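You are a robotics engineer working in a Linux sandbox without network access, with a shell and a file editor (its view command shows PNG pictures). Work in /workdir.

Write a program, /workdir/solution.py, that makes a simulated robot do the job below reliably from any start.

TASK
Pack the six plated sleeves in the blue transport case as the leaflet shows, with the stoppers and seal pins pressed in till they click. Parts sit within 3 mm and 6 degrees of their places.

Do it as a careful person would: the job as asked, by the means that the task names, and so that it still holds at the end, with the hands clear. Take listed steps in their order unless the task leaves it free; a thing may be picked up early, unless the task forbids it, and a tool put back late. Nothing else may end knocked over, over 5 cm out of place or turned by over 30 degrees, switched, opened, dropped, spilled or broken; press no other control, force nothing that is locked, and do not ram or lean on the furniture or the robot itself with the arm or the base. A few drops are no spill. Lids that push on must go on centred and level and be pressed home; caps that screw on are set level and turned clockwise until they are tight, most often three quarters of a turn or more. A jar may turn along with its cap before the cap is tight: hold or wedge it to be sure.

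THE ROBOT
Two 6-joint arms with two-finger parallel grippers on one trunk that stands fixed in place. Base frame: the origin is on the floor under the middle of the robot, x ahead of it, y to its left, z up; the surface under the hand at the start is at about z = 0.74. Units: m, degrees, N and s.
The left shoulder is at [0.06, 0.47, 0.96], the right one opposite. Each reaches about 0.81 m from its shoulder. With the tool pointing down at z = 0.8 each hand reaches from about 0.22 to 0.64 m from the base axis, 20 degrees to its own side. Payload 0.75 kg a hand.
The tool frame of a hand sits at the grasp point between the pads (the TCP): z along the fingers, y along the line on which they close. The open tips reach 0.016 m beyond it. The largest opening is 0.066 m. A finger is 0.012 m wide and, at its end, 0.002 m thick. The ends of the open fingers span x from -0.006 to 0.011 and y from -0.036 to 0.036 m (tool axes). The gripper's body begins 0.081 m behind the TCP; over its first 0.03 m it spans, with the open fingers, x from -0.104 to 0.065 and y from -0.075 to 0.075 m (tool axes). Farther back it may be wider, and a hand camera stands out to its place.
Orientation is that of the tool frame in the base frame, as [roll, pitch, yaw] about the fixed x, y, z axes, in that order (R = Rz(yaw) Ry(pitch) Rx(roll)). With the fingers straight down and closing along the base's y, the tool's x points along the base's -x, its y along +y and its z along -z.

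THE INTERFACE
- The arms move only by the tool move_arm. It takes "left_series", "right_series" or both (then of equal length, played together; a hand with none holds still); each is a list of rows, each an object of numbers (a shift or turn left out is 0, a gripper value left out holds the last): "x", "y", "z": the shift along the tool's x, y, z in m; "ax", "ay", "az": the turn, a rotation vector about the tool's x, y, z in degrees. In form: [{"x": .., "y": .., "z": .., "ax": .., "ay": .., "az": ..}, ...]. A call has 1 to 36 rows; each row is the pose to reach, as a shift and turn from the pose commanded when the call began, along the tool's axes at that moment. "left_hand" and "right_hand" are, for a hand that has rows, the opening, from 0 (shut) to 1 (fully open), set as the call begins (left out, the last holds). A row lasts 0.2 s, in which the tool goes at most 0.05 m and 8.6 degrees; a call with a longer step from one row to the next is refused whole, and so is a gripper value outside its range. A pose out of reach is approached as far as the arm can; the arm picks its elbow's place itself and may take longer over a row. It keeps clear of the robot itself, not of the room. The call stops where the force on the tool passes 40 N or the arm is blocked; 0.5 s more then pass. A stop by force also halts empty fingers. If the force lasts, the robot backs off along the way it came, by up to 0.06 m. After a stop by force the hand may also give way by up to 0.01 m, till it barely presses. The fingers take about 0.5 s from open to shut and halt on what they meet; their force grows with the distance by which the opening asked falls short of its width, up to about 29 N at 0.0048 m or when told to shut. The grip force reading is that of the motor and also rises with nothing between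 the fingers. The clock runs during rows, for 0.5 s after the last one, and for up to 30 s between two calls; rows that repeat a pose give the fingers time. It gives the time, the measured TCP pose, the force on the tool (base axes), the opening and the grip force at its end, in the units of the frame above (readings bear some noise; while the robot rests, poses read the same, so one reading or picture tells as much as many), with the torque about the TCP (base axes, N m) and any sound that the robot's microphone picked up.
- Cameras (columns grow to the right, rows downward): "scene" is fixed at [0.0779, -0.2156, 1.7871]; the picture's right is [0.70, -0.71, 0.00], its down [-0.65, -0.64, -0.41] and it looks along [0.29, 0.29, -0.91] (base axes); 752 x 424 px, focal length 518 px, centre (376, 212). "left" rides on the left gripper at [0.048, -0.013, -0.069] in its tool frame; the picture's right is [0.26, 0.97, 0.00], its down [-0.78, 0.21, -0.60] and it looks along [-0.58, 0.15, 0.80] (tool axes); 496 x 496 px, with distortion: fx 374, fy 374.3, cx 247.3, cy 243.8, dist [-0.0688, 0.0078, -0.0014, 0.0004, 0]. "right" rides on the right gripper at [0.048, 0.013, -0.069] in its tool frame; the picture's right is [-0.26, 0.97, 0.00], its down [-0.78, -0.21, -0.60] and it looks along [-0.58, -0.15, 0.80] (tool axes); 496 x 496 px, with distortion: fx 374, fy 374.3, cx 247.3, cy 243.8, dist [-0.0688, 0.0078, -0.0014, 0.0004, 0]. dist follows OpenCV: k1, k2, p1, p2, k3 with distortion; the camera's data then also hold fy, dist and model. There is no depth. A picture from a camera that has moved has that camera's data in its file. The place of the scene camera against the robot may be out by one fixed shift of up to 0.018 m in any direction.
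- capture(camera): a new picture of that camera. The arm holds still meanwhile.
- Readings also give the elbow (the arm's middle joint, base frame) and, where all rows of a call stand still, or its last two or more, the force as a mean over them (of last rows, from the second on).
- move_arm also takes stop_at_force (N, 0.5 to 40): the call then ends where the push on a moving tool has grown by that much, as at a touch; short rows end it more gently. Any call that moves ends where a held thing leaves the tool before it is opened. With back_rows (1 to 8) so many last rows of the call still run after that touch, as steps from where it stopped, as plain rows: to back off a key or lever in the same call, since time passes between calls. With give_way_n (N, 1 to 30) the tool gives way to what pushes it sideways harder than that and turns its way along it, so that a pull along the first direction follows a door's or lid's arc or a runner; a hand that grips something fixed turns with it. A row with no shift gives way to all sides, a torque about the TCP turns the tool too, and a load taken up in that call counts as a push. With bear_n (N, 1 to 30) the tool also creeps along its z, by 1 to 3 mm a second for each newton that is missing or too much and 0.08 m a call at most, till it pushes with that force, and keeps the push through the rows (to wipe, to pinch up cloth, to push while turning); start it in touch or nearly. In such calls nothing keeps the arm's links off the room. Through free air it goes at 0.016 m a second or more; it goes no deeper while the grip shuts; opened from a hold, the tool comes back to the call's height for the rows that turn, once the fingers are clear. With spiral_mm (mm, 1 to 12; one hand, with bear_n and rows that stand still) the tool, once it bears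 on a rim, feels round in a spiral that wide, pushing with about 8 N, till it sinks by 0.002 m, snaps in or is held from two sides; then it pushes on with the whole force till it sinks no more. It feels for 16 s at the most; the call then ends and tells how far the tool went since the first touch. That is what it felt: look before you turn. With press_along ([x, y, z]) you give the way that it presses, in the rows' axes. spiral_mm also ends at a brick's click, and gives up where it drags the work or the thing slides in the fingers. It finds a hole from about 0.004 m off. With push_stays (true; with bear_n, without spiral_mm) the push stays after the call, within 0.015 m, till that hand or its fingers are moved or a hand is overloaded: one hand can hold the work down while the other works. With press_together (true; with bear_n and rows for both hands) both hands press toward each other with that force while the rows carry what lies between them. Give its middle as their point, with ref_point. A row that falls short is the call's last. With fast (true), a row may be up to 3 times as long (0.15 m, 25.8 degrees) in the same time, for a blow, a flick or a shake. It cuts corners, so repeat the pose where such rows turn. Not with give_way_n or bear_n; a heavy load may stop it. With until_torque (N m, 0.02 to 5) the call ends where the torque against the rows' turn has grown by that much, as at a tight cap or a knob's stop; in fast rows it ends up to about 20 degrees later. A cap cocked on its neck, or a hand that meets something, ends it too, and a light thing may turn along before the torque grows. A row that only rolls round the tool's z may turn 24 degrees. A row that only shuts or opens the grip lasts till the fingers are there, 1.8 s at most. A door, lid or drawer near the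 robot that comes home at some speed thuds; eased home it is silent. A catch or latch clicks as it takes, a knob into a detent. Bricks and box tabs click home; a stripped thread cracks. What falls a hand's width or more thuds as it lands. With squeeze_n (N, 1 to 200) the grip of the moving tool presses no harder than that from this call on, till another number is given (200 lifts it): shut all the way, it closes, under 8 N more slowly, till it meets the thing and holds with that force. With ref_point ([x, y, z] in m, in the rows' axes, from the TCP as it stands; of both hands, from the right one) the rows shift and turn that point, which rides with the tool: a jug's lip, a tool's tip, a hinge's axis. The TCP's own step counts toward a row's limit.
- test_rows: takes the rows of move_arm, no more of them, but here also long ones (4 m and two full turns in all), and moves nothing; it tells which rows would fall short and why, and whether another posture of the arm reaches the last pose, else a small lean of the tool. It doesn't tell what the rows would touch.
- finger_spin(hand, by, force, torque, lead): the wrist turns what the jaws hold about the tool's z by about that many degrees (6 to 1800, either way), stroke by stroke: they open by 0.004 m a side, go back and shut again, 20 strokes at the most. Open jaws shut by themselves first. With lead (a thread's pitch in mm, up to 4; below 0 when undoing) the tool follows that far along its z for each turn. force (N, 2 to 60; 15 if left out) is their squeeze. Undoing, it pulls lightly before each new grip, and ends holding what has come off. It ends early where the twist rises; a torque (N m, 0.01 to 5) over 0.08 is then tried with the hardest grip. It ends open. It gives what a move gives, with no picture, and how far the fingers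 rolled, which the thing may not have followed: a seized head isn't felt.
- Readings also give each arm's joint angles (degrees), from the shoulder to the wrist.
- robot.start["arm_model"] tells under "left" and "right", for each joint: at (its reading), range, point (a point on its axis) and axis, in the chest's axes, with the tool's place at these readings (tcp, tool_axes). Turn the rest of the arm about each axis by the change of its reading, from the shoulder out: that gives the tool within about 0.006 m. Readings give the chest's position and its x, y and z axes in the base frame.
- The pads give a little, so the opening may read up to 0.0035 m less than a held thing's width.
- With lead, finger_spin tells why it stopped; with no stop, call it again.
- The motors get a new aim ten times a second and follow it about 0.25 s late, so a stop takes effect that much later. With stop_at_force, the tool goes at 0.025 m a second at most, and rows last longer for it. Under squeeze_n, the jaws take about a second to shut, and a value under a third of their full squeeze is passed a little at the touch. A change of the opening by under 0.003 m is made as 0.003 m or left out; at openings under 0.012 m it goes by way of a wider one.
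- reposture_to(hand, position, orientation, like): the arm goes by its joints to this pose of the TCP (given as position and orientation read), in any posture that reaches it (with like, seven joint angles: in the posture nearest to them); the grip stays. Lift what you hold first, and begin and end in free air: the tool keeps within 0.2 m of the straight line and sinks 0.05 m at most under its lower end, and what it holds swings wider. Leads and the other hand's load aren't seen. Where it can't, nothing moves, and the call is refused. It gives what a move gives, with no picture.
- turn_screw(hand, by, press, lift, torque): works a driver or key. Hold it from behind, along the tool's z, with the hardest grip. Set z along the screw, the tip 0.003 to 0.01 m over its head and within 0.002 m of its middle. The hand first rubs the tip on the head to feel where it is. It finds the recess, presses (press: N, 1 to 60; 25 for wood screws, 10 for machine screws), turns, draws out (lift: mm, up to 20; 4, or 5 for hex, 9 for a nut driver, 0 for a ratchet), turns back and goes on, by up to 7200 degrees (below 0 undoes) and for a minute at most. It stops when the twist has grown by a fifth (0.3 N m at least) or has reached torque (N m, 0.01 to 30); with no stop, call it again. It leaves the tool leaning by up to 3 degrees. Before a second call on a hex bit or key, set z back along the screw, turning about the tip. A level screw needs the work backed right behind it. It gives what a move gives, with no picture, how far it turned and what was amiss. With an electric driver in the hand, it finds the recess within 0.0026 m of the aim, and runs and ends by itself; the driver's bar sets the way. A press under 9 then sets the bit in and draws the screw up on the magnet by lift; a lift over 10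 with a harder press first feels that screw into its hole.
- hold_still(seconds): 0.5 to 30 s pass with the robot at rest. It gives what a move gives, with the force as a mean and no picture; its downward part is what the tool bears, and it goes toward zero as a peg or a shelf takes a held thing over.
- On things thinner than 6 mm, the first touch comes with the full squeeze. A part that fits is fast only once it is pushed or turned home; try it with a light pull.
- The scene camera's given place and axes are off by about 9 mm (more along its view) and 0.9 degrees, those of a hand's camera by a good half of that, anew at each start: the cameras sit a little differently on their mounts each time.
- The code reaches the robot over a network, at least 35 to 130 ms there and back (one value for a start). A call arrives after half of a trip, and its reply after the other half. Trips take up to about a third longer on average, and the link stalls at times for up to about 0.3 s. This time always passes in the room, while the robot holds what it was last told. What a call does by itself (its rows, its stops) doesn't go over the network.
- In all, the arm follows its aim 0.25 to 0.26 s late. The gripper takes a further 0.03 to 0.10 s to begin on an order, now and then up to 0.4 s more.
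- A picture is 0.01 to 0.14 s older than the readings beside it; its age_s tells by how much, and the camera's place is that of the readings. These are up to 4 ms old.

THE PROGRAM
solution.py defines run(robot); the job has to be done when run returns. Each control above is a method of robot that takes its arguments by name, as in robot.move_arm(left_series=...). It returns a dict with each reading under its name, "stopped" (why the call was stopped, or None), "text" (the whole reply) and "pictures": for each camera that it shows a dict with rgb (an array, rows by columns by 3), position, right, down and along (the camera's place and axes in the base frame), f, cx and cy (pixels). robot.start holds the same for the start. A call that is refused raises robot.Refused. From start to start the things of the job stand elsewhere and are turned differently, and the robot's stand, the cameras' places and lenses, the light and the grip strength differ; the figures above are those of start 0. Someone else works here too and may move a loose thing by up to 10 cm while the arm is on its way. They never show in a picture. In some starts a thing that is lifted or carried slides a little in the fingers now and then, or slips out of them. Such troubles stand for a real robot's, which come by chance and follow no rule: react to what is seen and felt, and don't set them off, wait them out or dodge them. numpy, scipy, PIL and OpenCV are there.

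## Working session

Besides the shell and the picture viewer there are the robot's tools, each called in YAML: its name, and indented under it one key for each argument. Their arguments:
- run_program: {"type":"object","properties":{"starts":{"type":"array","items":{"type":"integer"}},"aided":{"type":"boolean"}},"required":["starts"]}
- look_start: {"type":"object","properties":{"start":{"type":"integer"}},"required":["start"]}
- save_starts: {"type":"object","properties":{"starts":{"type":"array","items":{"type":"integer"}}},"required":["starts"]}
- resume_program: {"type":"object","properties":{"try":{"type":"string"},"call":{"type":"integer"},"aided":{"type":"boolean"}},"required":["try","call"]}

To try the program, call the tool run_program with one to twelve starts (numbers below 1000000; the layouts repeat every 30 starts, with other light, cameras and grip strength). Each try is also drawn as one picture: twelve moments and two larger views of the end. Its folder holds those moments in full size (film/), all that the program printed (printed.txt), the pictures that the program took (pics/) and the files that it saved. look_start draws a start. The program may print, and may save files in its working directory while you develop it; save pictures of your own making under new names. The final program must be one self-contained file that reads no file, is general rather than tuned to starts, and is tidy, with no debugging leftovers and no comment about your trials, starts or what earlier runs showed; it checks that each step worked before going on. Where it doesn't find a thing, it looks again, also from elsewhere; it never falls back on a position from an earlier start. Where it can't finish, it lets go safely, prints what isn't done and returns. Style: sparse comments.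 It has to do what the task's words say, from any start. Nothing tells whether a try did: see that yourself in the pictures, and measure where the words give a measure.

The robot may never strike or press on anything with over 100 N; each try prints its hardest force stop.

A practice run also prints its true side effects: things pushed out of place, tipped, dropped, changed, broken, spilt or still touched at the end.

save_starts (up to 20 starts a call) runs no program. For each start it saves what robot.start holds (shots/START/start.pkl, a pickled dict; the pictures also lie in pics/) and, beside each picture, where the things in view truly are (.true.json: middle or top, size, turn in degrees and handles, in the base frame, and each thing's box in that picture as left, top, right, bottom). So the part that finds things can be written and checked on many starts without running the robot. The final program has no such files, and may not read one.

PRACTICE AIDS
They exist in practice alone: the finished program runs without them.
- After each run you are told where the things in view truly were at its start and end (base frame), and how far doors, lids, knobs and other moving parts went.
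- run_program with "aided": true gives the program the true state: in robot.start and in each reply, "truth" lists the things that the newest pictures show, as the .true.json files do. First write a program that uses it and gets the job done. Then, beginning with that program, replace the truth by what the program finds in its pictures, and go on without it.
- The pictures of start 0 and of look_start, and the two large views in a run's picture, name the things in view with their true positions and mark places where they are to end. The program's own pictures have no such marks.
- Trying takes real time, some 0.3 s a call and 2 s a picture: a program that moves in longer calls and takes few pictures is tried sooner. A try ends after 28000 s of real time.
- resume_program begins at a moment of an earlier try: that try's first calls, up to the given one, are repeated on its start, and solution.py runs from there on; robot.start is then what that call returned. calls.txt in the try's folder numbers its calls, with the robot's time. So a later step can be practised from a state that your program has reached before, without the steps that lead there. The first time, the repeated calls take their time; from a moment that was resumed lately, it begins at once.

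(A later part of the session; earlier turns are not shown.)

```bash
cd /workdir; cat src/g_plan.py src/e_space.py; cat t_leaf.py; cat rv.py
```

```text
# ---------------------------------------------------------------- grasps and moves

TIP = np.array([3.7, 0, 16]) * MM
FLOOR, PLUGGED = 0.004, 0.048
CARRY = 3.5
SKEWS = 0, -7, 7, -14, 14, -21, 21, -28, 28, -35, 35


class Grips:
    """Ways to hold a shape: tool poses in its frame, their costs, and the turns that leave it the same."""

    def __init__(self, ways, spins, width, opening, rise, roll=0):
        x, y, z, azimuth, tilt, self.cost = np.array(ways, float).T
        self.poses = shift(x * MM, y * MM, z * MM) @ aim(azimuth, tilt) @ turn('z', roll) @ shift(*-TIP)
        self.spins = turn('z', np.array(spins, float))
        self.width, self.loose, self.opening, self.rise = np.array([width, min(width + 10, opening), opening, rise]) * MM


def sine(degrees):
    return abs(np.sin(np.radians(degrees)))


def steepness(tilt):
    return (tilt / 40) ** 2 + 0.3 * (tilt < 0)


def across(z, beyond, tilts):
    """Grasps from the side or from below, for a round part that has fallen over."""
    return [(beyond * np.sin(np.radians(t)), 0, z, 0, t, 2) for tilt in tilts for t in (tilt, -tilt)]


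TILTS, ROUND = np.r_[-55:50:5, 47.5:61:2.5], range(0, 360, 10)
GRIPS = {
    CASE: Grips([(x, -45, 29, 0, t, steepness(t) / 2 + abs(x) / 30) for x in (-45, 0, 45) for t in TILTS if t * x > -1500 and t * x < 2100] +
                [(-67.5, y, 29, 90, t, steepness(t) / 2 + 1.5) for y in (-22, 22) for t in TILTS if -800 < t * y < 1100] +
                [(x, -45, 29, 180, t, steepness(t) / 2 + abs(x) / 30) for x in (-45, 0, 45) for t in TILTS if t * x < 1500 and t * x > -2100] +
                [(-67.5, y, 29, -90, t, steepness(t) / 2 + 1.5) for y in (-22, 22) for t in TILTS if -1100 < t * y < 800],
                (0, 180), 3, 20, 30),
    LONG: Grips([(x, 0, 24, 0, t, steepness(t) + c) for x, c in ((0, 0), (-11, 0), (-34, 0.5), (-44, 1.2), (11, 0.3)) for t in TILTS],
                (0, 180), 3, 18, 50),
    SHORT: Grips([(x, 0, 24, 0, t, steepness(t) + c) for x, c in ((-14, 0), (-20, 0.1), (14, 0.6), (20, 0.7)) for t in TILTS],
                 (0, 180), 3, 18, 50),
    SLEEVE: Grips([(0, 0, 50, 0, t, steepness(t)) for t in TILTS] + across(29, 6, (35, 42, 48, 55, 70, 90, 110, 130)), ROUND, 34, 50, 70),
    STOPPER: Grips([(0, 0, 15 + 4 * sine(t), 0, t, steepness(t)) for t in TILTS] + across(21.5, 2, (70, 80, 90)), ROUND, 13.4, 30, 30),
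    HOOD: Grips([(x, 0, 69 + 4 * sine(t), 0, t, steepness(t) + abs(x) / 15) for x in (0, -18) for t in TILTS], (0, 180), 16, 36, 65),
    # Seen end-on, a pin hides its shank: such grasps are the last resort.
    PIN: Grips([(1.5 * np.sin(np.radians(t)), 0, 24, 0, t, abs(abs(t) - 40) / 30 + 25 * (-65 < t < 0)) for t in range(-140, 141, 5)],
               ROUND, 17.3, 32, 30),
}
ENDWISE = Grips([(-short * np.sign(t), 0, 29, 0, t, short / 8) for short in (0, 6) for t in (-90, 90)], ROUND, 56.5, 66, 40, roll=90)


class Move:
    """One arm takes a part with a grasp and puts it at a pose: a goal, or a spot on the way."""

    def __init__(self, arm, part, choice, skew, target, goal, cost):
        self.arm, self.part, self.choice, self.skew = arm, part, choice, skew
        self.target, self.goal, self.cost = target, goal, cost
        self.grasp = part.grips.spins[choice[1]] @ part.grips.poses[choice[0]]
        self.opening = opening(part.grips, skew)

    def reach(self, where):
        """The pose of the tool for taking the part from a pose."""
        return skewed(where @ self.grasp, self.skew)


def skewed(T, degrees):
    return about(apply(T, TIP), degrees) @ T if degrees else T


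def opening(grips, skew):
    return min(grips.opening + abs(skew) * 0.0008, OPENING)


def strain(arm, T, width, rise, terrain):
    """How awkward each tool pose is; infinite if it is out of reach or in collision."""
    cost = np.full(T.shape[:-2], np.inf)
    ok = (T[..., 2, 2] < -0.45) & (arm.headroom(T) > 0)
    q = arm.joints(T[ok])
    reached = (arm.slack(q) > 2) & (arm.slack(arm.joints(shift(z=rise) @ T[ok])) > 0)
    ok[ok], q = reached, q[reached]
    cost[ok] = (np.array([np.inf, 1.5, 0.5, 0.15, 0])[terrain.hand_room(T[ok], width)]
                + (np.maximum(78 - q[:, 2], 0) / 24) ** 2 + (np.maximum(q[:, 1] - 52, 0) / 12) ** 2
                + (np.maximum(32 - q[:, 4], 0) / 14) ** 2 + (q[:, 3] / 70) ** 2 + (q[:, 5] / 150) ** 2
                + (np.maximum(0.025 - arm.headroom(T[ok]), 0) / 0.02) ** 2)
    return cost


def holds(arm, grips, states, terrain, width, skew=0):
    """For each pose of a part and each grasp: the least cost, and the spin that gives it."""
    T = np.asarray(states)[:, None, None] @ grips.spins @ grips.poses[:, None]
    level = abs(T[..., 2, 1]) < 0.12
    if grips is GRIPS[SLEEVE]:
        # Held off its centre of gravity, a lying sleeve would swing in the fingers.
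        level &= norm((apply(T, TIP) - apply(np.asarray(states), SLEEVE.centre)[:, None, None])[..., :2], axis=-1) < 0.011
    cost = np.full(level.shape, np.inf)
    cost[level] = strain(arm, skewed(T[level], skew), width, grips.rise, terrain)
    return cost.min(2), cost.argmin(2)


def pickups(arm, part, terrain):
    """For each grasp: the least cost of taking a part, the spin and the skew.

    Fingers that first close askew turn the part into line, which helps where no square grasp is in reach.
    """
    shape, tables = part.shape, []
    skews = np.array(SKEWS if shape in (HOOD, PIN) else [0])
    for skew in skews:
        cost, spin = holds(arm, part.grips, [part.pose], terrain, opening(part.grips, skew), skew)
        if skew:
            swept = shift(z=0.003) @ about(part.centre, [skew / 2, skew]) @ part.pose
            cost += 3 + abs(skew) / 8 + 4 * (terrain.room(swept, skin(shape)).min() < 2)
        tables.append((cost[0], spin[0]))
    cost, spin = np.swapaxes(tables, 0, 1)
    best = cost.argmin(0), np.arange(cost.shape[1])
    return cost[best], spin[best].astype(int), skews[best[0]]


def free_spots(shape, rests, terrain, number, keep_off=None):
    """Resting poses with room around them, spread over the middle of the table."""
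    x, y, k = grid(np.arange(0.29, 0.6, 0.02), np.arange(-0.4, 0.41, 0.02), range(len(rests)))
    order = np.argsort(np.hypot(x - 0.38, y / 2) + np.random.default_rng(0).uniform(0, 0.15, len(x)))[:4000]
    T = on_table(x[order], y[order]) @ np.array(rests)[k[order]]
    T = T[terrain.bears(T, skin(shape, 0.03))]
    for ground in (terrain, keep_off) if keep_off else (terrain,):
        T = T[ground.room(shift(z=0.002) @ T, skin(shape)) == len(MARGINS)]
    return list(T[:number])


def plan(arms, part, goals, terrain, relays=True):
    """The first move of the cheapest way to bring a part to one of the goals."""
    shape, grips = part.shape, part.grips
    arms = [arm for arm in arms if arm.load in (None, part)]
    picks = [pickups(arm, part, terrain) for arm in arms]
    chance, best = np.random.default_rng(part.failures), None
    states, ends = [part.pose, *goals], slice(1, len(goals) + 1)
    for rests in [[], *filter(None, (shape.rests, part.fallen and shape.falls) if relays else ())]:
        states += free_spots(shape, rests, terrain, 240 if shape is PIN else 60) if rests else []
        tables = [holds(arm, grips, states, terrain, grips.opening) for arm in arms]
        for arm, (cost, spin), pick in zip(arms, tables, picks):
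            cost[0], spin[0] = pick[:2]
            cost[ends], spin[ends] = holds(arm, grips, goals, terrain, grips.loose)
            cost += chance.uniform(0, 0.4 * min(part.failures, 4), cost.shape)
            if any(other.load for other in arms):
                cost[0] = np.inf
            if arm.load:
                cost[0, arm.choice[0]], spin[0] = 0, arm.choice[1]
        queue, done = [(0, 0, ())], set()
        while queue:
            total, i, first = heapq.heappop(queue)
            if 0 < i <= len(goals):
                a, g, j = first
                taken, put = tables[a][1][[0, j], g]
                target = states[j] @ grips.spins[put] @ inv(grips.spins[taken])
                best = Move(arms[a], part, (g, taken), picks[a][2][g], target, j - 1 if j <= len(goals) else None, total)
                break
            if i in done:
                continue
            done.add(i)
            for a, (cost, _) in enumerate(tables):
                legs = cost[i] + cost + grips.cost + CARRY
                for j in np.flatnonzero(np.isfinite(legs.min(1))):
                    heapq.heappush(queue, (total + legs[j].min(), j, first or (a, legs[j].argmin(), j)))
        if best and best.cost < 2 * CARRY + 1:
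            break
    return best


def seats(shape):
    """Where the parts of a shape belong, in the frame of the case."""
    cells = [shift(x, y, FLOOR) for x in (-0.045, 0, 0.045) for y in (-0.0225, 0.0225)]
    return {LONG: [shift(z=FLOOR)], SHORT: [shift(x, 0, FLOOR) @ turn('z', 90) for x in (-0.0225, 0.0225)],
            SLEEVE: cells, STOPPER: [cell @ shift(z=PLUGGED) for cell in cells], HOOD: [shift(z=0.02)],
            PIN: [shift(x, 0, 0.0087) for x in (-0.097, 0.097)]}[shape]


# ---------------------------------------------------------------- free space

MARGINS = np.array([1.5, 4, 8, 15]) * MM
CELL, ORIGIN, CELLS = 0.0015, np.array([0.0, -0.8]), (660, 1070)


def wire(solid, step):
    """Points along the edges of a solid with eight corners, ordered as box gives them."""
    pairs = [(i, i | bit) for i in range(8) for bit in (1, 2, 4) if not i & bit]
    return np.vstack([np.linspace(solid[i], solid[j], int(norm(solid[i] - solid[j]) / step) + 2) for i, j in pairs])


BLADE = wire(np.vstack([box((-1.6, 9), (0, 1.9), (16,)), box((-22, 21), (5.7, 26.2), (-41,))]), 4.5) * MM
KNUCKLE = wire(box((-27, 31), (6, 28), (-62, -43)), 15) * MM
BODY = np.vstack([wire(box((-37, 41), 77, (-98, -68)), 20), wire(box((41, 66), 25, (-100, -70)), 25),
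                  wire(box((-120, -37), 26, (-150, -92)), 28), wire(box(28, 28, (-230, -100)), 45)]) * MM


def hand_points(width):
    finger = np.vstack([BLADE, KNUCKLE]) + [0, width / 2, 0]
    return np.vstack(mirrored(finger, 1)), BODY


@functools.cache
def skin(shape, step=0.008):
    """Points that outline a shape closely enough for collision and sight tests."""
    points = []
    for solid in shape.solids + shape.plain:
        low, high = solid.min(0), solid.max(0)
        inside = np.array(grid(*[np.linspace(a, b, int((b - a) / 0.02) + 3)[1:-1] for a, b in zip(low[:2], high)], low[2:3])).T
        points += [wire(solid, step) if len(solid) == 8 else solid, inside]
    points = np.vstack(points)
    return points[np.unique(np.round(points / step * 1.5), axis=0, return_index=True)[1]]


class Terrain:
    """Height maps of the parts, grown by each of the margins, and a map of where things may be set down."""

    def __init__(self, parts, top=None):
        self.top = top
        self.maps = np.full((len(MARGINS),) + CELLS, TABLE + 0.0012, np.float32)
        for part in parts:
            if part.patches is None or not np.array_equal(part.patches[0], part.pose):
                part.patches = part.pose.copy(), list(self.patches(part))
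            for window, heights in part.patches[1]:
                self.maps[window] = np.maximum(self.maps[window], heights)

    @staticmethod
    def patches(part):
        for solid, planes in zip(part.shape.solids + part.shape.plain, part.shape.planes):
            corners, planes = apply(part.pose, solid), planes @ inv(part.pose)
            low, high = (np.clip((c[:2] - ORIGIN) / CELL, 0, CELLS).astype(int)
                         for c in (corners.min(0) - 0.022, corners.max(0) + 0.022))
            x, y = (ORIGIN[k] + CELL * np.arange(low[k], high[k], dtype=np.float32) for k in (0, 1))
            top = np.zeros((len(MARGINS), len(x), len(y)), np.float32) + corners[:, 2].max() + MARGINS[:, None, None]
            bottom = np.zeros_like(top)
            for a, b, c, d in planes:
                z = (MARGINS[:, None, None] - a * x[:, None] - b * y - d) / (c if abs(c) > 1e-4 else 1e-4)
                top, bottom = (np.minimum(top, z), bottom) if c > -1e-4 else (top, np.maximum(bottom, z))
            yield np.s_[:, low[0]:high[0], low[1]:high[1]], np.where(top > bottom, top, 0)

    def room(self, poses, points):
        """For each pose, how many of the margins its points keep."""
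        rooms, points = np.zeros(len(poses), int), np.c_[points, np.ones(len(points))].T.astype(np.float32)
        for k in range(0, len(poses), 200):
            x, y, z = (shift(*-ORIGIN) @ poses[k:k + 200])[:, :3].astype(np.float32).swapaxes(0, 1) @ points
            i, j = (np.clip(c / CELL + 0.5, 0, n - 1).astype(int) for c, n in zip((x, y), CELLS))
            rooms[k:k + 200] = (z > self.maps.reshape(len(MARGINS), -1).take(i * CELLS[1] + j, 1)).all(-1).sum(0)
        return rooms

    def bears(self, poses, points):
        cells = np.round((apply(poses, points) - GROUND[0, 0])[..., :2] / 0.004).astype(int)
        i, j = np.moveaxis(np.clip(cells, 0, np.array(self.top.shape) - 1), -1, 0)
        return self.top[i, j].all(-1)

    def hand_room(self, poses, width):
        fingers, body = hand_points(width)
        room = self.room(poses, body)
        room = np.where(room > 2, room, 0)
        room[room > 0] = np.minimum(room[room > 0], self.room(poses[room > 0], fingers))
        return room
from rv import *
import json
D=getrun('39_88')
S=thaw([s for s in D['shots'] if s[2] is not None][3][2],None)
for n,side,st in D['shots']:
    if st is None: continue
    S=thaw(st,None)
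    if len(S.packed(SLEEVE))==6: break
leaf=S.all(LEAFLET)[0]; print('leaflet',leaf.pose[:2,3],yaw_of(leaf.pose))
p=min(S.loose(STOPPER),key=lambda p:norm(p.centre[:2]-[.64,-.36])); print(p.centre, 'in leaflet frame',apply(inv(leaf.pose),p.centre))
arm=S.arms[1]; L0=leaf.pose.copy(); G=GRIPS[STOPPER]
for dx in (0.004,0,-.004,-.008,-.012,-.016,-.02,-.028,-.036):
    leaf.pose=L0@shift(dx); t=S.terrain(p); c,sp,_=pickups(arm,p,t); ok=np.isfinite(c)
    print(dx,[(float(TILTS[i]),int(sp[i])*10,round(float(c[i]),1)) for i in np.flatnonzero(ok) if i<len(TILTS)])
leaf.pose=L0
T=(p.pose@G.spins@G.poses[:,None]); q=arm.joints(T); ok=(arm.slack(q)>2)&(T[...,2,2]<-.45)&(arm.slack(arm.joints(shift(z=.03)@T))>0)
t=S.terrain(p); f,b=hand_points(G.opening)
for i in range(len(TILTS)):
    if ok[i].any(): print(TILTS[i],[(int(j)*10,int(t.room(T[i,j][None],b)[0]),int(t.room(T[i,j][None],f)[0])) for j in np.flatnonzero(ok[i])][:40] if TILTS[i] in (20,30,40,50,60) else '')
for f in glob.glob('shots/28/pics/*.true.json'):
    print([t for t in json.load(open(f)) if 'leaf' in str(t).lower() or 'sheet' in str(t).lower()])
# rv.py run cols scale call...  : overlay of believed state on the pictures
from devtools import *
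import glob,sys
exec('\n'.join(open(f).read() for f in sorted(glob.glob('/workdir/src/[a-z]_*.py'))+['/workdir/src/dev.py']))
Scene.see=_see
del print
def dbg(*a): print(*a)
_runs={}
def rundir(run):
    a,*b=str(run).split('_'); return glob.glob('/workdir/runs/%03d_*%s'%(int(a),'start'+b[0] if b else ''))[0]
def getrun(run):
    if run not in _runs:
        _runs.clear(); _runs[run]=pickle.load(open(rundir(run)+'/log.pkl','rb'))
    return _runs[run]
def shot(run,n):
    D=getrun(run); _,side,st=[s for s in D['shots'] if s[0]==n][0]
    S=thaw(st,None); arm=S.arms[side=='right']; x=[l for l in D['log'] if l[3]==n][0][2]
    p=dict(x['pictures'][side])
    if p['rgb'].ndim<3: p['rgb']=cv2.imdecode(p['rgb'],1)
    v=View(arm,p); v.n=n; return S,arm,v
def draw(run,n,scale=1,raw=False):
    S,arm,v=shot(run,n)
    P=[p for p in S.others() if p.shape is not LEAFLET and apply(v.from_world,p.centre)[2]>0 and norm(p.centre-v.pose[:3,3])<.45]
    im=canvas(v,scale) if raw else overlay(v,P,scale); cv2.putText(im,str(n),(5,20),0,.7,(0,255,0),2); return im
if __name__=='__main__':
    run,cols,scale=sys.argv[1],int(sys.argv[2]),float(sys.argv[3])
    sheet([draw(run,abs(int(n)),1,int(n)<0) for n in sys.argv[4:]],cols,'v/a.png',scale)
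```

```bash
cd /workdir; cat src/f_scene.py
```

```text
# ---------------------------------------------------------------- knowing the table

ON_TABLE = spread((10, 10, 0.6), (0.25, 0.25, 15))
PERCHED = spread(12, 15)
IN_RACK = spread((3, 3, 0.5), (1.5, 1.5, 1))
UNSEEN = Part(Shape('anything', None, [box((100, 990), 790, (0, 110)), box((670, 990), 790, (0, 280))]), on_table(0, 0))
STAND = Part(Shape('stand', None, [box((0, 205), 790, (0, 92)), *mirrored(box((0, 140), (300, 640), (0, 125)), 1),
                                   *mirrored(box((0, 125), (405, 535), (0, 260)), 1)]), on_table(0, 0))
WANTED = {HOOD: 1, RACK: 1, BLOCK: 1, SLEEVE: 6, STOPPER: 6, PIN: 2, LONG: 1, SHORT: 2}


class Scene:
    """Where things are, and how to move the hands among them."""

    def __init__(self, robot):
        self.robot = robot
        self.arms = [Arm(robot, 'left'), Arm(robot, 'right')]
        self.parts, self.case, self.top = [UNSEEN], None, None
        self.sightings = []

    def all(self, shape):
        return [part for part in self.parts if part.shape is shape]

    def packed(self, shape):
        return [part for part in self.all(shape) if part.holder]

    def loose(self, shape):
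        return [part for part in self.all(shape) if not part.holder]

    def held(self):
        return [arm.load for arm in self.arms if arm.load]

    def others(self, *parts):
        return [part for part in self.parts if part not in parts and part is not UNSEEN]

    def terrain(self, *without):
        gone = [*without, *self.held()]
        return Terrain([STAND] + [part for part in self.parts if part not in gone and part.holder not in gone], self.top)

    def route(self, arm, T, terrain):
        """Joint angles up, across and down to a pose, no higher than is needed."""
        here = arm.tool()
        points = np.vstack(hand_points(arm.width) + ((apply(arm.grasp, skin(arm.load.shape)),) if arm.load else ()))
        for lift in (0, 0.01, 0.02, 0.035, 0.05, 0.07, 0.1, 0.13, 0.17, 0.22, 0.28):
            top = max(here[2, 3], T[2, 3]) + lift
            up, down = (arm.climb(P, np.linspace(0, top - P[2, 3], int((top - P[2, 3] + 0.014) / 0.015) + 1)) for P in (here, T))
            up, down = (folded(path, min(max(up[-1, 2], down[-1, 2]), STRETCHED)) for path in (up, down))
            span = max(abs(down[-1] - up[-1]) / [3, 3, 4, 6, 6, 7])
            across = up[-1] + np.outer(ease(int(span) + 1), down[-1] - up[-1])
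            swept = arm.tool(np.linspace(up[-1], down[-1], 3 * int(span) + 2))
            safe = norm((T - here)[:2, 3]) < 0.09 or apply(swept, points)[..., 2].min() > TABLE + 0.066
            if safe and terrain.room(swept, points).min() == len(MARGINS):
                break
        return [*up[1:], *across, *down[-2::-1]]

    def travel(self, arm, T, width=None):
        for other in self.arms:
            if other is not arm and not other.parked:
                self.park(other)
        arm.parked = False
        for _ in range(3):
            if arm.follow(self.route(arm, T, self.terrain()), learn=arm.in_step, width=width):
                return arm.in_step or arm.sync()
        raise Trouble(f'the {arm.side} arm is blocked')

    def park(self, arm):
        T = shift(*arm.shoulder[:2], 1.0) @ turn('z', -5 * arm.sign) @ shift(0.25) @ aim(0, 0)
        if arm.follow(self.route(arm, T, self.terrain()), learn=arm.in_step) and not arm.in_step:
            arm.sync()
        arm.parked = True

    def see(self, arm, of_fingers=False):
        view = View(arm, self.robot.capture(camera=arm.side)['pictures'][arm.side], of_fingers)
        if arm.load:
            arm.load.pose = arm.tool(view.q) @ arm.grasp
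        return view

    def vantages(self, arm, part, turns, distances, width, where=None):
        """Reachable, free tool poses that show a part: poses, shares in sight and distances."""
        points = apply(part.pose if where is None else where, skin(part.shape))
        points = points[::len(points) // 60 + 1]
        k, d, up, side = grid(range(len(turns)), distances, (-0.05, -0.25, -0.42), (-0.2, 0, 0.2))
        ray = np.c_[side, up, np.ones(len(up))]
        aimed = apply(arm.mount, ray / norm(ray, axis=1, keepdims=True) * d[:, None])
        T = shift(*points.mean(0)) @ pose(turns[k, :3, :3]) @ shift(*-aimed.T)
        q = arm.joints(T)
        keep = (arm.slack(q) > 4) & (q[:, 4] > 17) & (arm.headroom(T) > 0)
        keep[keep] = self.terrain().hand_room(T[keep], width) == len(MARGINS)
        if arm.load and keep.any():
            keep[keep] = self.terrain().room(T[keep], apply(arm.grasp, skin(arm.load.shape))) == len(MARGINS)
        T, d = T[keep], d[keep]
        local = apply(inv(T), points).reshape(-1, 3)
        C = apply(inv(arm.mount), local)
        shown = (abs(C[:, :2]).max(1) < 0.62 * C[:, 2])
        screens = [Part(Shape('fingers', 'black', [s / MM for s in finger_solids(width)]), np.eye(4))]
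        for screen in screens + ([Part(arm.load.shape, arm.grasp)] if arm.load else []):
            shown[shown] = ~blocks(screen, arm.mount[:3, 3], local[shown], 0.001)
        shown = shown.reshape(len(T), len(points))
        best = np.argsort(d - shown.mean(1))[:max(40, len(turns))]
        for i in best:
            for other in self.others(part, arm.load):
                if other.holder is not part:
                    shown[i] &= ~blocks(other, apply(T[i] @ arm.mount, np.zeros(3)), points, 0)
        return T[best], shown[best].mean(1), d[best]

    def facing(self, arm, point):
        return np.degrees(np.arctan2(*(point - arm.shoulder)[1::-1]))

    def tour(self, arm, part, count, distances):
        """Views of a part from postures that differ as much as they can."""
        azimuth, tilt, lean, roll = grid((-30, 0, 30), (-15, 0, 15, 30, 45), (-10, 10), (-80, -40, 0, 40, 80, 130, -130))
        turns = aim(self.facing(arm, part.centre) + azimuth, tilt) @ turn('x', lean) @ turn('z', roll)
        T, shares, _ = self.vantages(arm, part, turns, distances, arm.width)
        T = T[shares >= 0.8 * shares.max(initial=0)]
        q, chosen = arm.joints(T) * [3, 2, 1.5, 1, 1.5, 0.8], [0]
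        for _ in range(min(count, len(T)) - 1):
            chosen.append(norm(q[:, None] - q[chosen], axis=2).min(1).argmax())
        for i in sorted(chosen[:len(T)], key=lambda i: q[i, 5]):
            self.travel(arm, T[i])
            yield self.see(arm)

    def overview(self, swing=0):
        views = []
        for arm in self.arms:
            for azimuth, r in ((10, 0.25), (-20, 0.25), (-48, 0.25), (-72, 0.3), (-55, 0.47), (-30, 0.45), (-5, 0.45)):
                T = shift(*arm.shoulder[:2], 1.0) @ turn('z', arm.sign * azimuth + swing / 3) @ shift(r) @ aim(swing, 0)
                self.travel(arm, T, None if arm.load else OPENING)
                views.append(self.see(arm))
        return views

    def learn_hands(self):
        for arm in self.arms:
            self.park(arm)
        for arm in self.arms:
            views = []
            for azimuth, width in ((-20, OPENING), (-5, 0.03), (10, 0.008), (-40, 0.045), (-60, OPENING)):
                self.travel(arm, shift(*arm.shoulder[:2], 0.95) @ turn('z', arm.sign * azimuth) @ shift(0.28) @ aim(0, -10), width)
                views.append((self.see(arm, of_fingers=True), arm.width))
            if not arm.woods or not find_mount(arm, views):
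                raise Trouble(f'the {arm.side} camera shows no table or no fingers')

    def sight_case(self, view, rough=False):
        """Adds a sighting of the case, if the view gives a good one."""
        where = self.case.pose
        if rough:
            signed = (view.score('blue', view.image) * view.free)[::2, ::2].astype(np.float32)
            uv = view.pixels(apply(view.from_world @ where, CASE.solids[0].mean(0)))
            guess = view.guess(CASE, pose(where[:3, :3]), uv, view.paint(CASE.solids, view.from_world @ where, 2).sum(), signed)
            where = guess[1] if guess else where
        fit = Fit(CASE, where, [view], [], where, spread(15, 4), (20, 10, 5, 3, 3), spread(0, 0))
        if fit.hits > 70 and fit.share > 0.7:
            self.sightings.append(sighting(view, fit))
            return fit

    def recalibrate(self, views):
        place, misses = calibrate(self.arms, self.sightings, [*self.case.pose[:2, 3], yaw_of(self.case.pose)])
        self.case.pose = on_table(*place)
        for view in views:
            view.update()
        return misses

    def learn_arms(self, views):
        """Calibrates the arms on the case; tells whether all sightings agree, as they do if it stood still."""
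        def verify(view, where):
            fit = Fit(CASE, where, [view], [], where, spread((20, 20, 12), (3, 3, 10)), (20, 10, 5, 3))
            return fit if fit.hits > 90 and fit.share > 0.7 and abs(fit.pose[2, 3] - TABLE) < 0.04 else None

        found = next(search(CASE, views, [], verify), None)
        if found is None:
            return False
        self.case, self.sightings = Part(CASE, on_table(*found.pose[:2, 3], yaw_of(found.pose))), []
        for arm in self.arms[::-1]:
            for view in self.tour(arm, self.case, 12, (0.24, 0.28, 0.33)):
                if self.sight_case(view, rough=True) and len(self.sightings) % 4 == 0:
                    self.recalibrate([])
            if sum(s[0] is arm for s in self.sightings) < 5:
                return False
        self.recalibrate(views)
        for view in views:
            self.sight_case(view)
        return np.percentile(self.recalibrate(views), 90) < 6

    def find_leaflet(self, views):
        (x, y, _), white, best = GROUND[100:].reshape(-1, 3).T, from_above(views, 'white')[100:], (0,)
        for yaw in range(-30, 31):
            u, v, _ = apply(turn('z', -yaw), np.c_[np.array(grid(range(-40, 41), range(-62, 63))).T * 4, np.zeros(81 * 125)]).T
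            template = np.where((0 < u) & (abs(v) < 210), 1, -1) * (abs(u) < 24) * (abs(v) < 245)
            match = cv2.filter2D(white, -1, template.reshape(81, 125).astype(np.float32), borderType=cv2.BORDER_CONSTANT)[:75]
            best = max(best, (match.max(), x[match.argmax()], y[match.argmax()], yaw))
        return [Part(LEAFLET, on_table(*best[1:]))] if best[0] > 500 else []

    def find_top(self, views):
        """Maps the table top, less a rim along its edges and round unknown things."""
        bare = cv2.medianBlur((from_above(views, 'wood', self.others()) > 0.8).astype(np.uint8), 9)
        self.top = cv2.distanceTransform(bare, cv2.DIST_L2, 3) * 0.004 > 0.026

    def settled_fit(self, shape, where, views, others, doubt=ON_TABLE):
        centre = apply(where, shape.centre)
        views = [v for v in views if norm(v.pose[:3, 3] - centre) < 0.6 and
                 v.shows(v.pixels(apply(v.from_world @ where, shape.corners))).any()]
        views = sorted(views, key=lambda v: norm(v.pose[:3, 3] - centre))[:6]
        return Fit(shape, where, views, others, shift(*centre), doubt) if views else None

    def discover(self, shape, views, perched=False):
        """Adds the parts of a shape that are still missing and that the views show on the table, or perched on something."""
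        known, found = self.others(), []
        doubt, hits = (PERCHED, 60) if perched else (ON_TABLE, 16)

        def rivals(where):
            return [part for part in found if norm(part.centre - apply(where, shape.centre)) < 0.022]

        def verify(_, where):
            fit = self.settled_fit(shape, where, views, known + [part for part in found if part not in rivals(where)], doubt)
            return fit if fit and fit.hits >= hits and fit.share > 0.55 else None

        masked = [part for part in known if not (perched and part.shape in (CASE, *DIVIDERS))]
        for fit in search(shape, views, masked, verify, perched):
            part, beaten = Part(shape, fit.pose), rivals(fit.pose)
            part.merit = fit.merit
            if all(rival.merit < part.merit for rival in beaten) and all(norm(part.centre - old.centre) > 0.015 for old in self.all(shape)):
                found = [other for other in found if other not in beaten] + [part]
        for part in sorted(found, key=lambda part: -part.merit)[:self.lacking(shape)]:
            if shape is SLEEVE and part.fallen and wrong_way_up(part, views, known + [other for other in found if other is not part]):
                part.pose = part.pose @ shift(*2 * shape.centre) @ UPSIDE_DOWN
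            self.parts.append(part)

    def find_dividers(self, views):
        """Dividers are too thin to be searched for; they are tried in the slots of the rack."""
        for rack in self.all(RACK):
            options = []
            for yaw in (0, 180):
                options.append([])
                for shape, slots in ((LONG, (0.035,)), (SHORT, (0, -0.035))):
                    places = [rack.pose @ turn('z', yaw) @ shift(0, y, 0.008) for y in slots]
                    fits = [self.settled_fit(shape, where, views, self.others(), IN_RACK) for where in places
                            if all(norm((part.pose - where)[:2, 3]) > 0.02 for part in self.loose(shape))]
                    fits = sorted((fit for fit in fits if fit and fit.hits > 15 and fit.share > 0.3), key=lambda fit: -fit.merit)
                    options[-1] += [(shape, fit) for fit in fits[:self.lacking(shape)]]
            best = max(options, key=lambda fits: sum(fit.hits - 0.3 * fit.sought for _, fit in fits))
            dbg('   dividers', [[(f.hits, f.sought) for _, f in o] for o in options])
            self.parts += [Part(shape, fit.pose) for shape, fit in best]

    def lacking(self, shape):
        return WANTED[shape] - len(self.all(shape))

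    def take_stock(self, views):
        """Looks for whatever is missing; tells whether all is there."""
        for shape in WANTED:
            if self.lacking(shape) and shape not in DIVIDERS:
                self.discover(shape, views)
        if any(map(self.lacking, DIVIDERS)):
            self.find_dividers(views)
        return not any(map(self.lacking, WANTED))

    def survey(self):
        self.learn_hands()
        for swing in (0, 30, -30, 0):
            views = self.overview(swing)
            if self.learn_arms(views):
                break
            dbg('TROUBLE calibration')
        else:
            raise Trouble('the cameras do not make out the case')
        self.parts += [self.case] + self.find_leaflet(views)
        for swing in (30, -30):
            if self.take_stock(views):
                break
            views += self.overview(swing)
        else:
            self.take_stock(views)
        self.parts.remove(UNSEEN)
        self.find_top(views)
```

```bash
cd /workdir; head -c 1500 runs/052_start148/calls.txt; echo; tail -n 22 runs/052_start148/calls.txt | cut -c1-260; cat runs/052_start148/pics/060_right.json; cat src/dev.py; cat src/e10.py
```

```text
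1 8.1 s move_arm
2 14.5 s move_arm
3 15.3 s reposture_to
4 18.8 s move_arm
5 19.6 s reposture_to
6 23.2 s move_arm
7 23.4 s capture
8 26.6 s move_arm
9 26.8 s capture
10 30.0 s move_arm
11 30.1 s capture
12 35.4 s move_arm
13 35.5 s capture
14 39.0 s move_arm
15 39.1 s capture
16 46.4 s move_arm
17 50.0 s move_arm
18 50.1 s capture
19 53.4 s move_arm
20 53.5 s capture
21 56.6 s move_arm
22 56.7 s capture
23 62.0 s move_arm
24 62.1 s capture
25 65.3 s move_arm
26 65.5 s capture
27 72.8 s move_arm
28 75.6 s move_arm
29 75.7 s capture
30 79.6 s move_arm
31 79.7 s capture
32 83.8 s move_arm
33 83.9 s capture
34 87.3 s move_arm
35 87.5 s capture
36 91.7 s move_arm
37 91.8 s capture
38 95.7 s move_arm
39 95.8 s capture
40 99.7 s move_arm
41 99.8 s capture
42 104.5 s move_arm
43 107.5 s move_arm
44 107.7 s capture
45 111.9 s move_arm
46 112.1 s capture
47 116.0 s move_arm
48 116.1 s capture
49 119.5 s move_arm
50 119.7 s capture
51 123.9 s move_arm
52 124.0 s capture
53 127.9 s move_arm
54 128.0 s capture
55 131.7 s move_arm
56 131.8 s capture
57 137.2 s move_arm
58 140.6 s move_arm
59 140.7 s capture
60 145.2 s move_arm
61 145.3 s capture
62 153.3 s move_arm
63 159.7 s move_arm
64 159.8 s capture
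65 167.7 s move_arm
66 174.3 s move_arm
67 174.5 s capture
68 181.2 s move_arm
69 181.3 s capture
70 186.2 s move_arm
71 186.3 s capture
72 191.6 s move_arm
73 191.8 s capture
74 195.7 s move_arm
75 195.8 s capture
76 203.8 s move_arm
77 208.2 s move_arm
78 208.3 s capture
79 216.2 s move_
864 1793.9 s move_arm
865 1795.2 s move_arm
866 1796.4 s move_arm
867 1797.6 s move_arm
868 1798.8 s move_arm
869 1800.1 s move_arm
870 1801.3 s move_arm
871 1802.5 s move_arm
872 1803.5 s move_arm
873 1804.6 s move_arm
874 1805.6 s move_arm
875 1806.6 s move_arm
876 1808.0 s move_arm
877 1809.3 s move_arm
878 1812.3 s move_arm
879 1812.4 s capture
880 1815.3 s move_arm
881 1818.5 s move_arm
882 1825.9 s move_arm
883 1829.2 s move_arm
884 1865.0 s move_arm
885 1866.2 s move_arm
{"position": [0.2457, -0.388, 1.0709], "right": [-0.0877, 0.9961, 0.0013], "down": [0.8011, 0.0697, 0.5946], "along": [0.5922, 0.0532, -0.804], "f": 374.0, "cx": 247.3, "cy": 243.8, "fy": 374.3, "dist": [-0.0688, 0.0078, -0.0014, 0.0004, 0], "model": "radial", "age_s": 0.046}
import builtins, pickle, time, traceback, io, base64
def dbg(*a):
    with open('out.txt','a') as f: builtins.print(*a,file=f)
np.set_printoptions(precision=2,suppress=True,linewidth=220)
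SHAPES={s.name:s for s in(CASE,LONG,SHORT,SLEEVE,STOPPER,HOOD,PIN,RACK,BLOCK,LEAFLET)}
class Recorder:
    def __init__(s,r,n=0): s.r=r; s.start=r.start; s.Refused=r.Refused; s.log=[('start',{},r.start,'')]; s.tag=''; s.n=n; s.marks={}; s.shots=[]; s.t0=time.time()
    def __getattr__(s,n):
        def f(**k):
            x=getattr(s.r,n)(**k); s.n+=1; s.log.append((n,k,small(x),s.n)); s.now=x.get('time_s') or vars(s).get('now')
            if n=='move_arm':
                odd=[l for l in x['text'].split('\n') if 'reach' in l or not l.startswith(('left','right','chest','time_s','stop'))]
                if x['stopped'] or odd: dbg('   [call %d]'%s.n,x['stopped'],str(odd)[:300])
            return x
        return f
def small(x):
    x=dict(x); x['pictures']={c:dict(p,rgb=cv2.imencode('.jpg',p['rgb'],[1,97,cv2.IMWRITE_JPEG_SAMPLING_FACTOR,cv2.IMWRITE_JPEG_SAMPLING_FACTOR_444])[1]) for c,p in (x.get('pictures') or {}).items()}
    return x
def freeze(o):
    def conv(x):
        if isinstance(x,Shape): return ('S',x.name)
        if isinstance(x,Recorder): return ('R',)
        if isinstance(x,Grips): return ('G',[k for k,v in globals().items() if v is x][0])
        if isinstance(x,(Part,Arm)):
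            k=id(x)
            if k not in table: table[k]=None; table[k]=(type(x).__name__,{a:conv(None if a=='patches' else b) for a,b in vars(x).items()})
            return ('O',k)
        if isinstance(x,np.ndarray): return ('A',x.tolist())
        if isinstance(x,(list,tuple)): return ('L',[conv(y) for y in x])
        if isinstance(x,dict): return ('D',[(conv(a),conv(b)) for a,b in x.items()])
        return ('V',x.item() if isinstance(x,np.generic) else x)
    table={}; return conv(dict(vars(o))),table
def thaw(data,robot):
    top,table=data; made={}
    def conv(x):
        t=x[0]
        if t=='S': return SHAPES[x[1]]
        if t=='R': return robot
        if t=='G': return globals()[x[1]]
        if t=='O':
            if x[1] not in made:
                c,d=table[x[1]]; made[x[1]]=o=object.__new__(globals()[c]); o.__dict__.update({a:conv(b) for a,b in d.items()})
            return made[x[1]]
        if t=='A': return np.array(x[1])
        if t=='L': return [conv(y) for y in x[1]]
        if t=='D': return {conv(a):conv(b) for a,b in x[1]}
        return x[1]
    o=object.__new__(Packer); o.__dict__.update(conv(top))
    for p in o.parts: p.merit=0
    return o
def mark(S,text=''):
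    S.robot.marks[S.robot.n]=freeze(S); dbg('== call',S.robot.n,'t',vars(S.robot).get('now'),'real %.0f'%(time.time()-S.robot.t0),text)
_see=Scene.see
def see(S,arm,*a,**k):
    v=_see(S,arm,*a,**k); v.n=S.robot.n
    S.robot.shots.append((S.robot.n,arm.side,freeze(S)) if UNSEEN not in S.parts else (S.robot.n,arm.side,None)); return v
Scene.see=see
def truth(S,*names):
    T=S.robot.capture(camera='scene').get('truth') or []
    T=T['things'] if isinstance(T,dict) else T
    c=[t for t in T if 'case' in t['name']]
    for t in T:
        if c and any(n in t['name'] for n in names):
            d=apply(turn('z',-c[0]['yaw']),np.array(t['centre'])-c[0]['centre'])*1e3
            if abs(d[:2]).max()<130: dbg('   TRUE',t['name'],d,t['yaw']-c[0]['yaw'],t['foot_top_z'])
def print(*a): builtins.print(*a); dbg('PRINT',*a)
def run(robot):
    r=Recorder(robot,RESUME[0] if RESUME else 0)
    try:
        if RESUME: S=thaw(pickle.loads(base64.b64decode(RESUME[1])),r)
        else: S=Packer(r)
        main(S)
    except Exception:
        dbg(traceback.format_exc()); builtins.print(traceback.format_exc().splitlines()[-1])
    finally:
def describe(S):
    for a in S.arms:
        c=a.calibration; d=untwist(a.mount)
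        dbg(a.side,'off',c[:6],'mount',d[:3]*1e3,np.degrees(d[3:]),'n',sum(s[0] is a for s in S.sightings))
    dbg('  '.join('%s(%.0f %.0f %.0f y%.0f)'%(p.shape.name,*p.centre*1e3,yaw_of(p.pose)) for p in S.parts))
def pr(T): x=untwist(T); return np.r_[x[:3]*1e3,np.degrees(x[3:])].round(1)
def chg(fit,where,frame): return pr(inv(frame)@fit.pose@inv(where)@frame)
def main(S):
    try:
        if not RESUME: S.survey(); describe(S)
        S.pack()
    except (Trouble,S.robot.Refused) as t: print('Giving up:',t)
    S.finish(); mark(S,'end')
```

```bash
cd /workdir; python3 - <<'E'
import cv2,numpy as np
ns=['057','060','062','065','067','070','072']
ims=[cv2.imread(f'runs/052_start148/pics/{n}_right.png') for n in ns]+[cv2.imread('runs/052_start148/pics/939_left.png')]
cv2.imwrite('v/a.png',np.vstack([np.hstack(ims[:4]),np.hstack(ims[4:])]))
E
cat src/h_work.py
```

```text
# ---------------------------------------------------------------- handling parts

UNCLICKED = {STOPPER: 0.002, PIN: 0.011}
ENTRY = {SLEEVE: 0.036, STOPPER: 0.0105, HOOD: 0.058, PIN: 0.015}


def slid(part, where):
    """The pose of a part with the place and heading of a measured pose."""
    moved = where @ inv(part.pose)
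    return shift(*apply(moved, part.centre)[:2]) @ turn('z', yaw_of(moved)) @ shift(*-part.centre[:2]) @ part.pose


def spiral(k, pitch):
    """The k-th of a series of shifts that fill a widening disc evenly."""
    return shift(*apply(turn('z', 137.5 * k), [pitch * np.sqrt(k), 0, 0]))


class Handler(Scene):
    """Takes parts up and puts them down, by sight."""

    def looks(self, part):
        """The shape by which a part shows best, and the parts that may hide it."""
        if part is self.case and self.packed(HOOD):
            return CLOSED, self.others(part, *self.packed(HOOD))
        if part.shape is SLEEVE and part.holder:
            return BORE, self.others(part)
        return part.shape, self.others(part)

    def measure(self, part, view, where):
        shape, others = self.looks(part)
        spun = 0.01 if part.shape in SMALL and abs(where[2, 2]) > 0.9 else 3
        lean = 1.2 if shape in DIVIDERS else 0.4
        return Fit(shape, where, [view], others, shift(*apply(where, shape.centre)),
                   spread((4, 4, 1.5), (lean, lean, spun)), (24, 12, 6, 3, 3), spread(0, 0))

    def locate(self, part, view):
        """The pose of a part as this view has it, so that the arm's errors there cancel."""
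        if view is None:
            return part.pose
        where = self.locate(part.holder, view) @ part.place if part.holder else part.pose
        fit = self.measure(part, view, where)
        if fit.absent or part.failures and part in self.loose(PIN) and fit.sought > 24 and fit.share < 0.6:
            raise Lost(part)
        if fit.hits < 14 or fit.share < 0.5:
            return where
        part.pose = slid(part, fit.pose)
        return fit.pose

    def check_grasp(self, arm, view):
        """Measures how the load sits in the fingers; tells whether it shows there."""
        part, frame = arm.load, arm.tool() @ shift(*TIP)
        doubt = spread((1.5, 0.4, 1.5), 0.15 if part.shape is HOOD else (1.5, 4, 1.5))
        same, near, far = (Fit(part.shape, part.pose, [view], self.others(part), frame, doubt * scale, reaches, spread(0, 0))
                           for scale, reaches in ((0.05, (4, 3)), (1, (16, 8, 4, 3)), (9, (40, 24, 12, 6, 3))))
        best = same
        for fit, least in ((near, 2), (far, 12 if part.shape is PIN else 7)):
            if fit.hits - 0.3 * fit.sought > best.hits - 0.22 * best.sought + least:
                best = fit
        dbg('   in hand', view.n, part.shape.name, [(f.hits, f.sought) for f in (same, near, far)], chg(best, part.pose, frame), 'w', arm.width)
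        # Little of the clear hood shows, so only a plain slip counts.
        if best.hits > 20 and not (part.shape is HOOD and same.share > 0.5):
            arm.grasp, part.pose = inv(arm.tool()) @ best.pose, best.pose
        return not best.absent

    def look_at(self, arm, part, near, width=None):
        """Goes to where a part shows well, with the hand turned much as at a given pose."""
        tilt, azimuth = grid((0, -12, -24, 12), (0, -20, 20))
        turns = turn('z', azimuth) @ near @ turn('y', -tilt)
        T, shares, d = self.vantages(arm, part, turns, 0.13 + part.shape.radius * np.array([0.6, 1.2]), width or arm.width)
        if not len(T):
            return None
        away = np.degrees(norm(untwist(inv(T) @ near)[:, 3:], axis=1))
        self.travel(arm, T[np.argmax(shares - d - away / 150)], width)
        return self.see(arm)

    def preview(self, move):
        """Sights the case with the hand still empty, as little of it will show past the load."""
        arm, T = move.arm, move.target @ move.grasp
        self.locate(self.case, self.look_at(arm, self.case, T, OPENING))
        if move.part.shape is HOOD:
            self.travel(arm, shift(z=ENTRY[HOOD]) @ T, OPENING)
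            self.locate(self.case, self.see(arm))

    def reach_for(self, move):
        """Brings the open fingers round a part; gives the part's pose as this arm sees it."""
        arm, part = move.arm, move.part
        self.locate(part, self.look_at(arm, part, move.reach(part.pose), move.opening))
        above = apply(part.pose, part.shape.corners)[:, 2].max() - apply(part.pose @ move.grasp, TIP)[2] + 0.016
        self.travel(arm, shift(z=above) @ move.reach(part.pose), move.opening)
        seen = self.locate(part, self.see(arm))
        T = move.reach(seen)
        arm.settle(shift(z=above - 0.007) @ T, TIP, (1.2, 1.2, 2.5), 1.2, 4)
        arm.line(shift(z=0.001) @ T, 0.006)
        if arm.height(T, TIP) > 0.007:
            raise Lost(part)
        arm.settle(T, TIP, (0.8, 0.8, 1), 1, 5)
        return seen

    @staticmethod
    def close_on(move, seen):
        arm, part, T = move.arm, move.part, seen @ move.grasp
        arm.grip(0)
        dbg('   gripped', arm.width, pr(inv(T @ shift(*TIP)) @ arm.tool() @ shift(*TIP)), 'q', arm.q)
        if abs(arm.width - part.grips.width) > 0.004 or arm.width < SHUT:
            arm.grip(move.opening)
            raise Lost(part)
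        # The pads centre the part between them and square it up; the rest of the offset stays.
        offset = untwist(shift(*-TIP) @ inv(arm.tool()) @ T @ shift(*TIP)) * [1, 0, 1, 0, 1, 0]
        arm.grasp = shift(*TIP) @ twist(offset) @ shift(*-TIP) @ inv(move.grasp)
        arm.load, arm.choice, arm.misses = part, move.choice, 0
        part.holder, part.place = None, arm.tool() @ arm.grasp

    @staticmethod
    def square_up(move, seen):
        """Shuts the fingers askew on a part and lets go again; one that wedges instead of turning is lifted as it is."""
        arm, part = move.arm, move.part
        arm.grip(0)
        dbg('   squared', arm.width, 'skew', move.skew, 'q', arm.q)
        if arm.width > part.grips.width + 0.002:
            arm.load, arm.choice, arm.grasp = part, move.choice, inv(arm.tool()) @ seen
            raise Stuck(f'the {part.shape.name} sits askew in the hand')
        part.pose = about(apply(part.pose @ move.grasp, TIP), move.skew) @ part.pose
        arm.grip(part.grips.opening)
        arm.line(shift(z=0.035) @ arm.tool(), 0.006, learn=False)

    def take(self, move):
        arm, seen = move.arm, self.reach_for(move)
        if move.skew:
            return self.square_up(move, seen)
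        self.close_on(move, seen)
        arm.line(shift(z=0.03) @ arm.tool(), 0.006)
        self.check_grasp(arm, self.see(arm))

    def drag(self, move, place, foot=0):
        """Shifts a part a little, barely lifted, to a place; what it stands on lies foot below it."""
        arm, part, holder = move.arm, move.part, move.part.holder
        seen = self.reach_for(move)
        target = seen @ inv(part.place) @ place
        self.close_on(move, seen)
        self.bring(arm, shift(z=0.004) @ seen)
        self.bring(arm, shift(z=0.003) @ target, learn=False)
        arm.settle(shift(z=0.002) @ target @ inv(arm.grasp), apply(arm.grasp, [0, 0, -foot]), (0.4, 0.4, 1), 0.6)
        self.release(arm, holder)

    def line_up(self, move, offset, guide=None):
        """Holds the load at an offset from its target; gives the target as this arm sees it on the guiding part."""
        arm, target = move.arm, move.target
        seat, planned = guide and inv(guide.pose) @ target, target @ move.grasp
        self.travel(arm, target @ offset @ inv(arm.grasp))
        for _ in range(3):
            view = self.see(arm)
            if not self.check_grasp(arm, view) and guide and move.part.shape in SMALL:
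                # It has turned in the fingers.
                self.put_down()
                raise Lost(move.part)
            if guide:
                target = self.locate(guide, view) @ seat
                move.target = guide.pose @ seat
            if move.part.shape in SMALL:
                target = target @ turn('z', yaw_of(inv(target) @ planned @ arm.grasp))
            off = untwist(inv(target @ offset) @ arm.load.pose)
            dbg('   off', pr(twist(off)))
            if norm(off[:2]) < 0.003 and norm(off[3:]) < 0.04:
                break
            self.hold_at(arm, target @ offset, tries=3)
        return target

    @staticmethod
    def hold_at(arm, where, **options):
        arm.settle(where @ inv(arm.grasp), arm.grasp[:3, 3], **options)

    @staticmethod
    def bring(arm, where, **options):
        arm.line(where @ inv(arm.grasp), 0.005, **options)
        dbg('    bring', pr(inv(where) @ arm.tool() @ arm.grasp), 'Fz', arm.force[2])

    @staticmethod
    def lower(arm, where, **options):
        return arm.lower(where @ inv(arm.grasp), arm.grasp[:3, 3], **options)

    @staticmethod
    def release(arm, holder=None):
        part, arm.load = arm.load, None
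        part.holder = holder
        part.pose = arm.tool() @ arm.grasp
        width, part.makeshift = part.grips.loose, None
        arm.grip(width)
        arm.line(shift(z=0.035) @ arm.tool(), 0.006, learn=False)

    def set_down(self, move):
        arm = move.arm
        target = self.line_up(move, inv(move.target) @ shift(z=0.016) @ move.target)
        self.bring(arm, shift(z=0.005) @ target)
        self.hold_at(arm, shift(z=0.004) @ target, mm=(1.5, 1.5, 2), degrees=1.2, tries=4)
        left = self.lower(arm, target)
        if left > 0.005 + 0.1 * move.part.shape.radius:
            raise Trouble(f'something lies under the {move.part.shape.name}')
        if left > 0.003:
            self.bring(arm, target, learn=False)
        self.release(arm)
        move.part.pose = target

    def put_down(self):
        """Sets whatever is held on a free spot, just as it hangs."""
        for arm in self.arms:
            if arm.load:
                shape, hanging, terrain = arm.load.shape, arm.tool() @ arm.grasp, self.terrain()
                x, y, yaw = grid(np.arange(0.28, 0.6, 0.02), np.arange(-0.5, 0.51, 0.02), (-30, 0, 30))
                spots = on_table(x, y, yaw) @ resting(shape, pose(hanging[:3, :3]))[0]
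                cost = strain(arm, spots @ inv(arm.grasp), arm.load.grips.loose, 0.03, terrain)
                room = terrain.room(shift(z=0.002) @ spots, skin(shape)) * terrain.bears(spots, skin(shape))
                spot = spots[np.argmin(np.minimum(cost, 99) - 30 * room)]
                self.travel(arm, shift(z=0.015) @ spot @ inv(arm.grasp))
                self.lower(arm, spot)
                self.release(arm)

    def slot_in(self, move):
        """A divider goes in with one corner first, which then feels for the wall."""
        arm, half = move.arm, move.part.shape.corners[:, 0].max()
        side = -np.sign((move.target @ inv(arm.grasp) @ arm.mount - move.target)[:3, 3] @ move.target[:3, 0])

        def leaning(inward, z, rise=0.007):
            return shift(side * (half - inward), 0, z) @ turn('y', side * np.degrees(rise / 2 / half)) @ shift(-side * half)

        target = self.line_up(move, leaning(0.0025, 0.048), self.case)
        self.hold_at(arm, target @ leaning(0.0025, 0.04), degrees=0.6)
        self.bring(arm, target @ leaning(0.0025, 0.0335), wiggle=False)
        self.bring(arm, target @ leaning(-0.0015, 0.033), learn=False, wiggle=False)
        self.bring(arm, target @ leaning(-0.002, 0.0325, 0), learn=False, wiggle=False)
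        self.hold_at(arm, target @ leaning(-0.001, 0.0325, 0), mm=(0.7, 0.7, 1.2), tries=3)
        left = self.lower(arm, target @ leaning(-0.0015, -0.001, 0))
        # Once between its guides, a divider that binds is pushed on; pulled back, it would lift the case.
        if 0.004 < left < 0.03:
            left = self.lower(arm, target @ shift(z=-0.001), force=16)
        if left > 0.004:
            raise Trouble(f'the {move.part.shape.name} does not slide in')

    def stand_in(self, move):
        arm = move.arm
        target = self.line_up(move, shift(z=ENTRY[SLEEVE] + 0.013), self.case)
        self.hold_at(arm, shift(z=ENTRY[SLEEVE] + 0.005) @ target, mm=(0.8, 0.8, 2))
        if self.lower(arm, shift(z=ENTRY[SLEEVE] - 0.006) @ target) > 0.003:
            raise Trouble('the sleeve does not enter its cell')
        self.bring(arm, shift(z=0.005) @ target)
        if arm.height(target @ inv(arm.grasp), arm.grasp[:3, 3]) > 0.011:
            raise Trouble('something lies in the cell')
        self.hold_at(arm, shift(z=0.002) @ target)

    def press_in(self, move):
        """After each miss it looks again and aims a little aside, since the parts are too light to feel along."""
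        arm, part = move.arm, move.part
        inside, pitch = (0.005, 0.0005) if part.shape is STOPPER else (0.014, 0.0011)
        guide = self.case if part.shape is PIN else min(self.packed(SLEEVE), key=lambda s: norm((s.pose - move.target)[:2, 3]))
        arm.snaps = 0
        for _ in range(5):
            target = self.line_up(move, shift(z=ENTRY[part.shape] + 0.013), guide)
            # Fingers that reach past the pin's head would meet the case before it clicks.
            if part.shape is PIN and apply(inv(arm.grasp), BLADE)[:, 2].min() < ENTRY[PIN]:
                raise Stuck('the seal pin has slid up between the fingers')
            # A push drifts away from the shoulder.
            inward = apply(turn('z', self.facing(arm, target[:3, 3])), [-0.0005, 0, 0])
            target = shift(*inward) @ spiral(arm.misses, pitch) @ target
            self.hold_at(arm, shift(z=ENTRY[part.shape] + 0.003) @ target)
            left = self.lower(arm, shift(z=0.002) @ target) + 0.002
            dbg('   HOP', part.shape.name, arm.misses, '%.1f' % (left * 1e3))
            if left < inside:
                arm.press(arm.grasp[:3, 3], left + 0.005)
            if arm.snaps:
                return
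            arm.misses += 1
        raise Trouble(f'the {part.shape.name} does not click in')

    def cover(self, move):
        """The hood is seated only if it stops at the right height; where it stands on the rim, it is tried a little aside."""
        arm = move.arm
        target = self.line_up(move, shift(z=ENTRY[HOOD] + 0.013))
        self.hold_at(arm, shift(z=ENTRY[HOOD] + 0.004) @ target, mm=(1, 1, 2))
        for k in range(10 if self.lower(arm, shift(z=0.027) @ target) < 0.004 else 0):
            aside = target @ spiral(k, 0.0014)
            self.hold_at(arm, shift(z=0.025) @ aside, degrees=(0.6, 0.6, 0.35))
            left = self.lower(arm, shift(z=-0.008) @ aside) - 0.008
            if 0.003 < left < 0.014:
                left = self.lower(arm, shift(z=-0.008) @ aside, force=12) - 0.008
            dbg('   HOP hood', k, '%.1f' % (left * 1e3))
            if abs(left) < 0.005:
                return
            if left < 0:
                break
        raise Stuck('the hood does not slide on')
```

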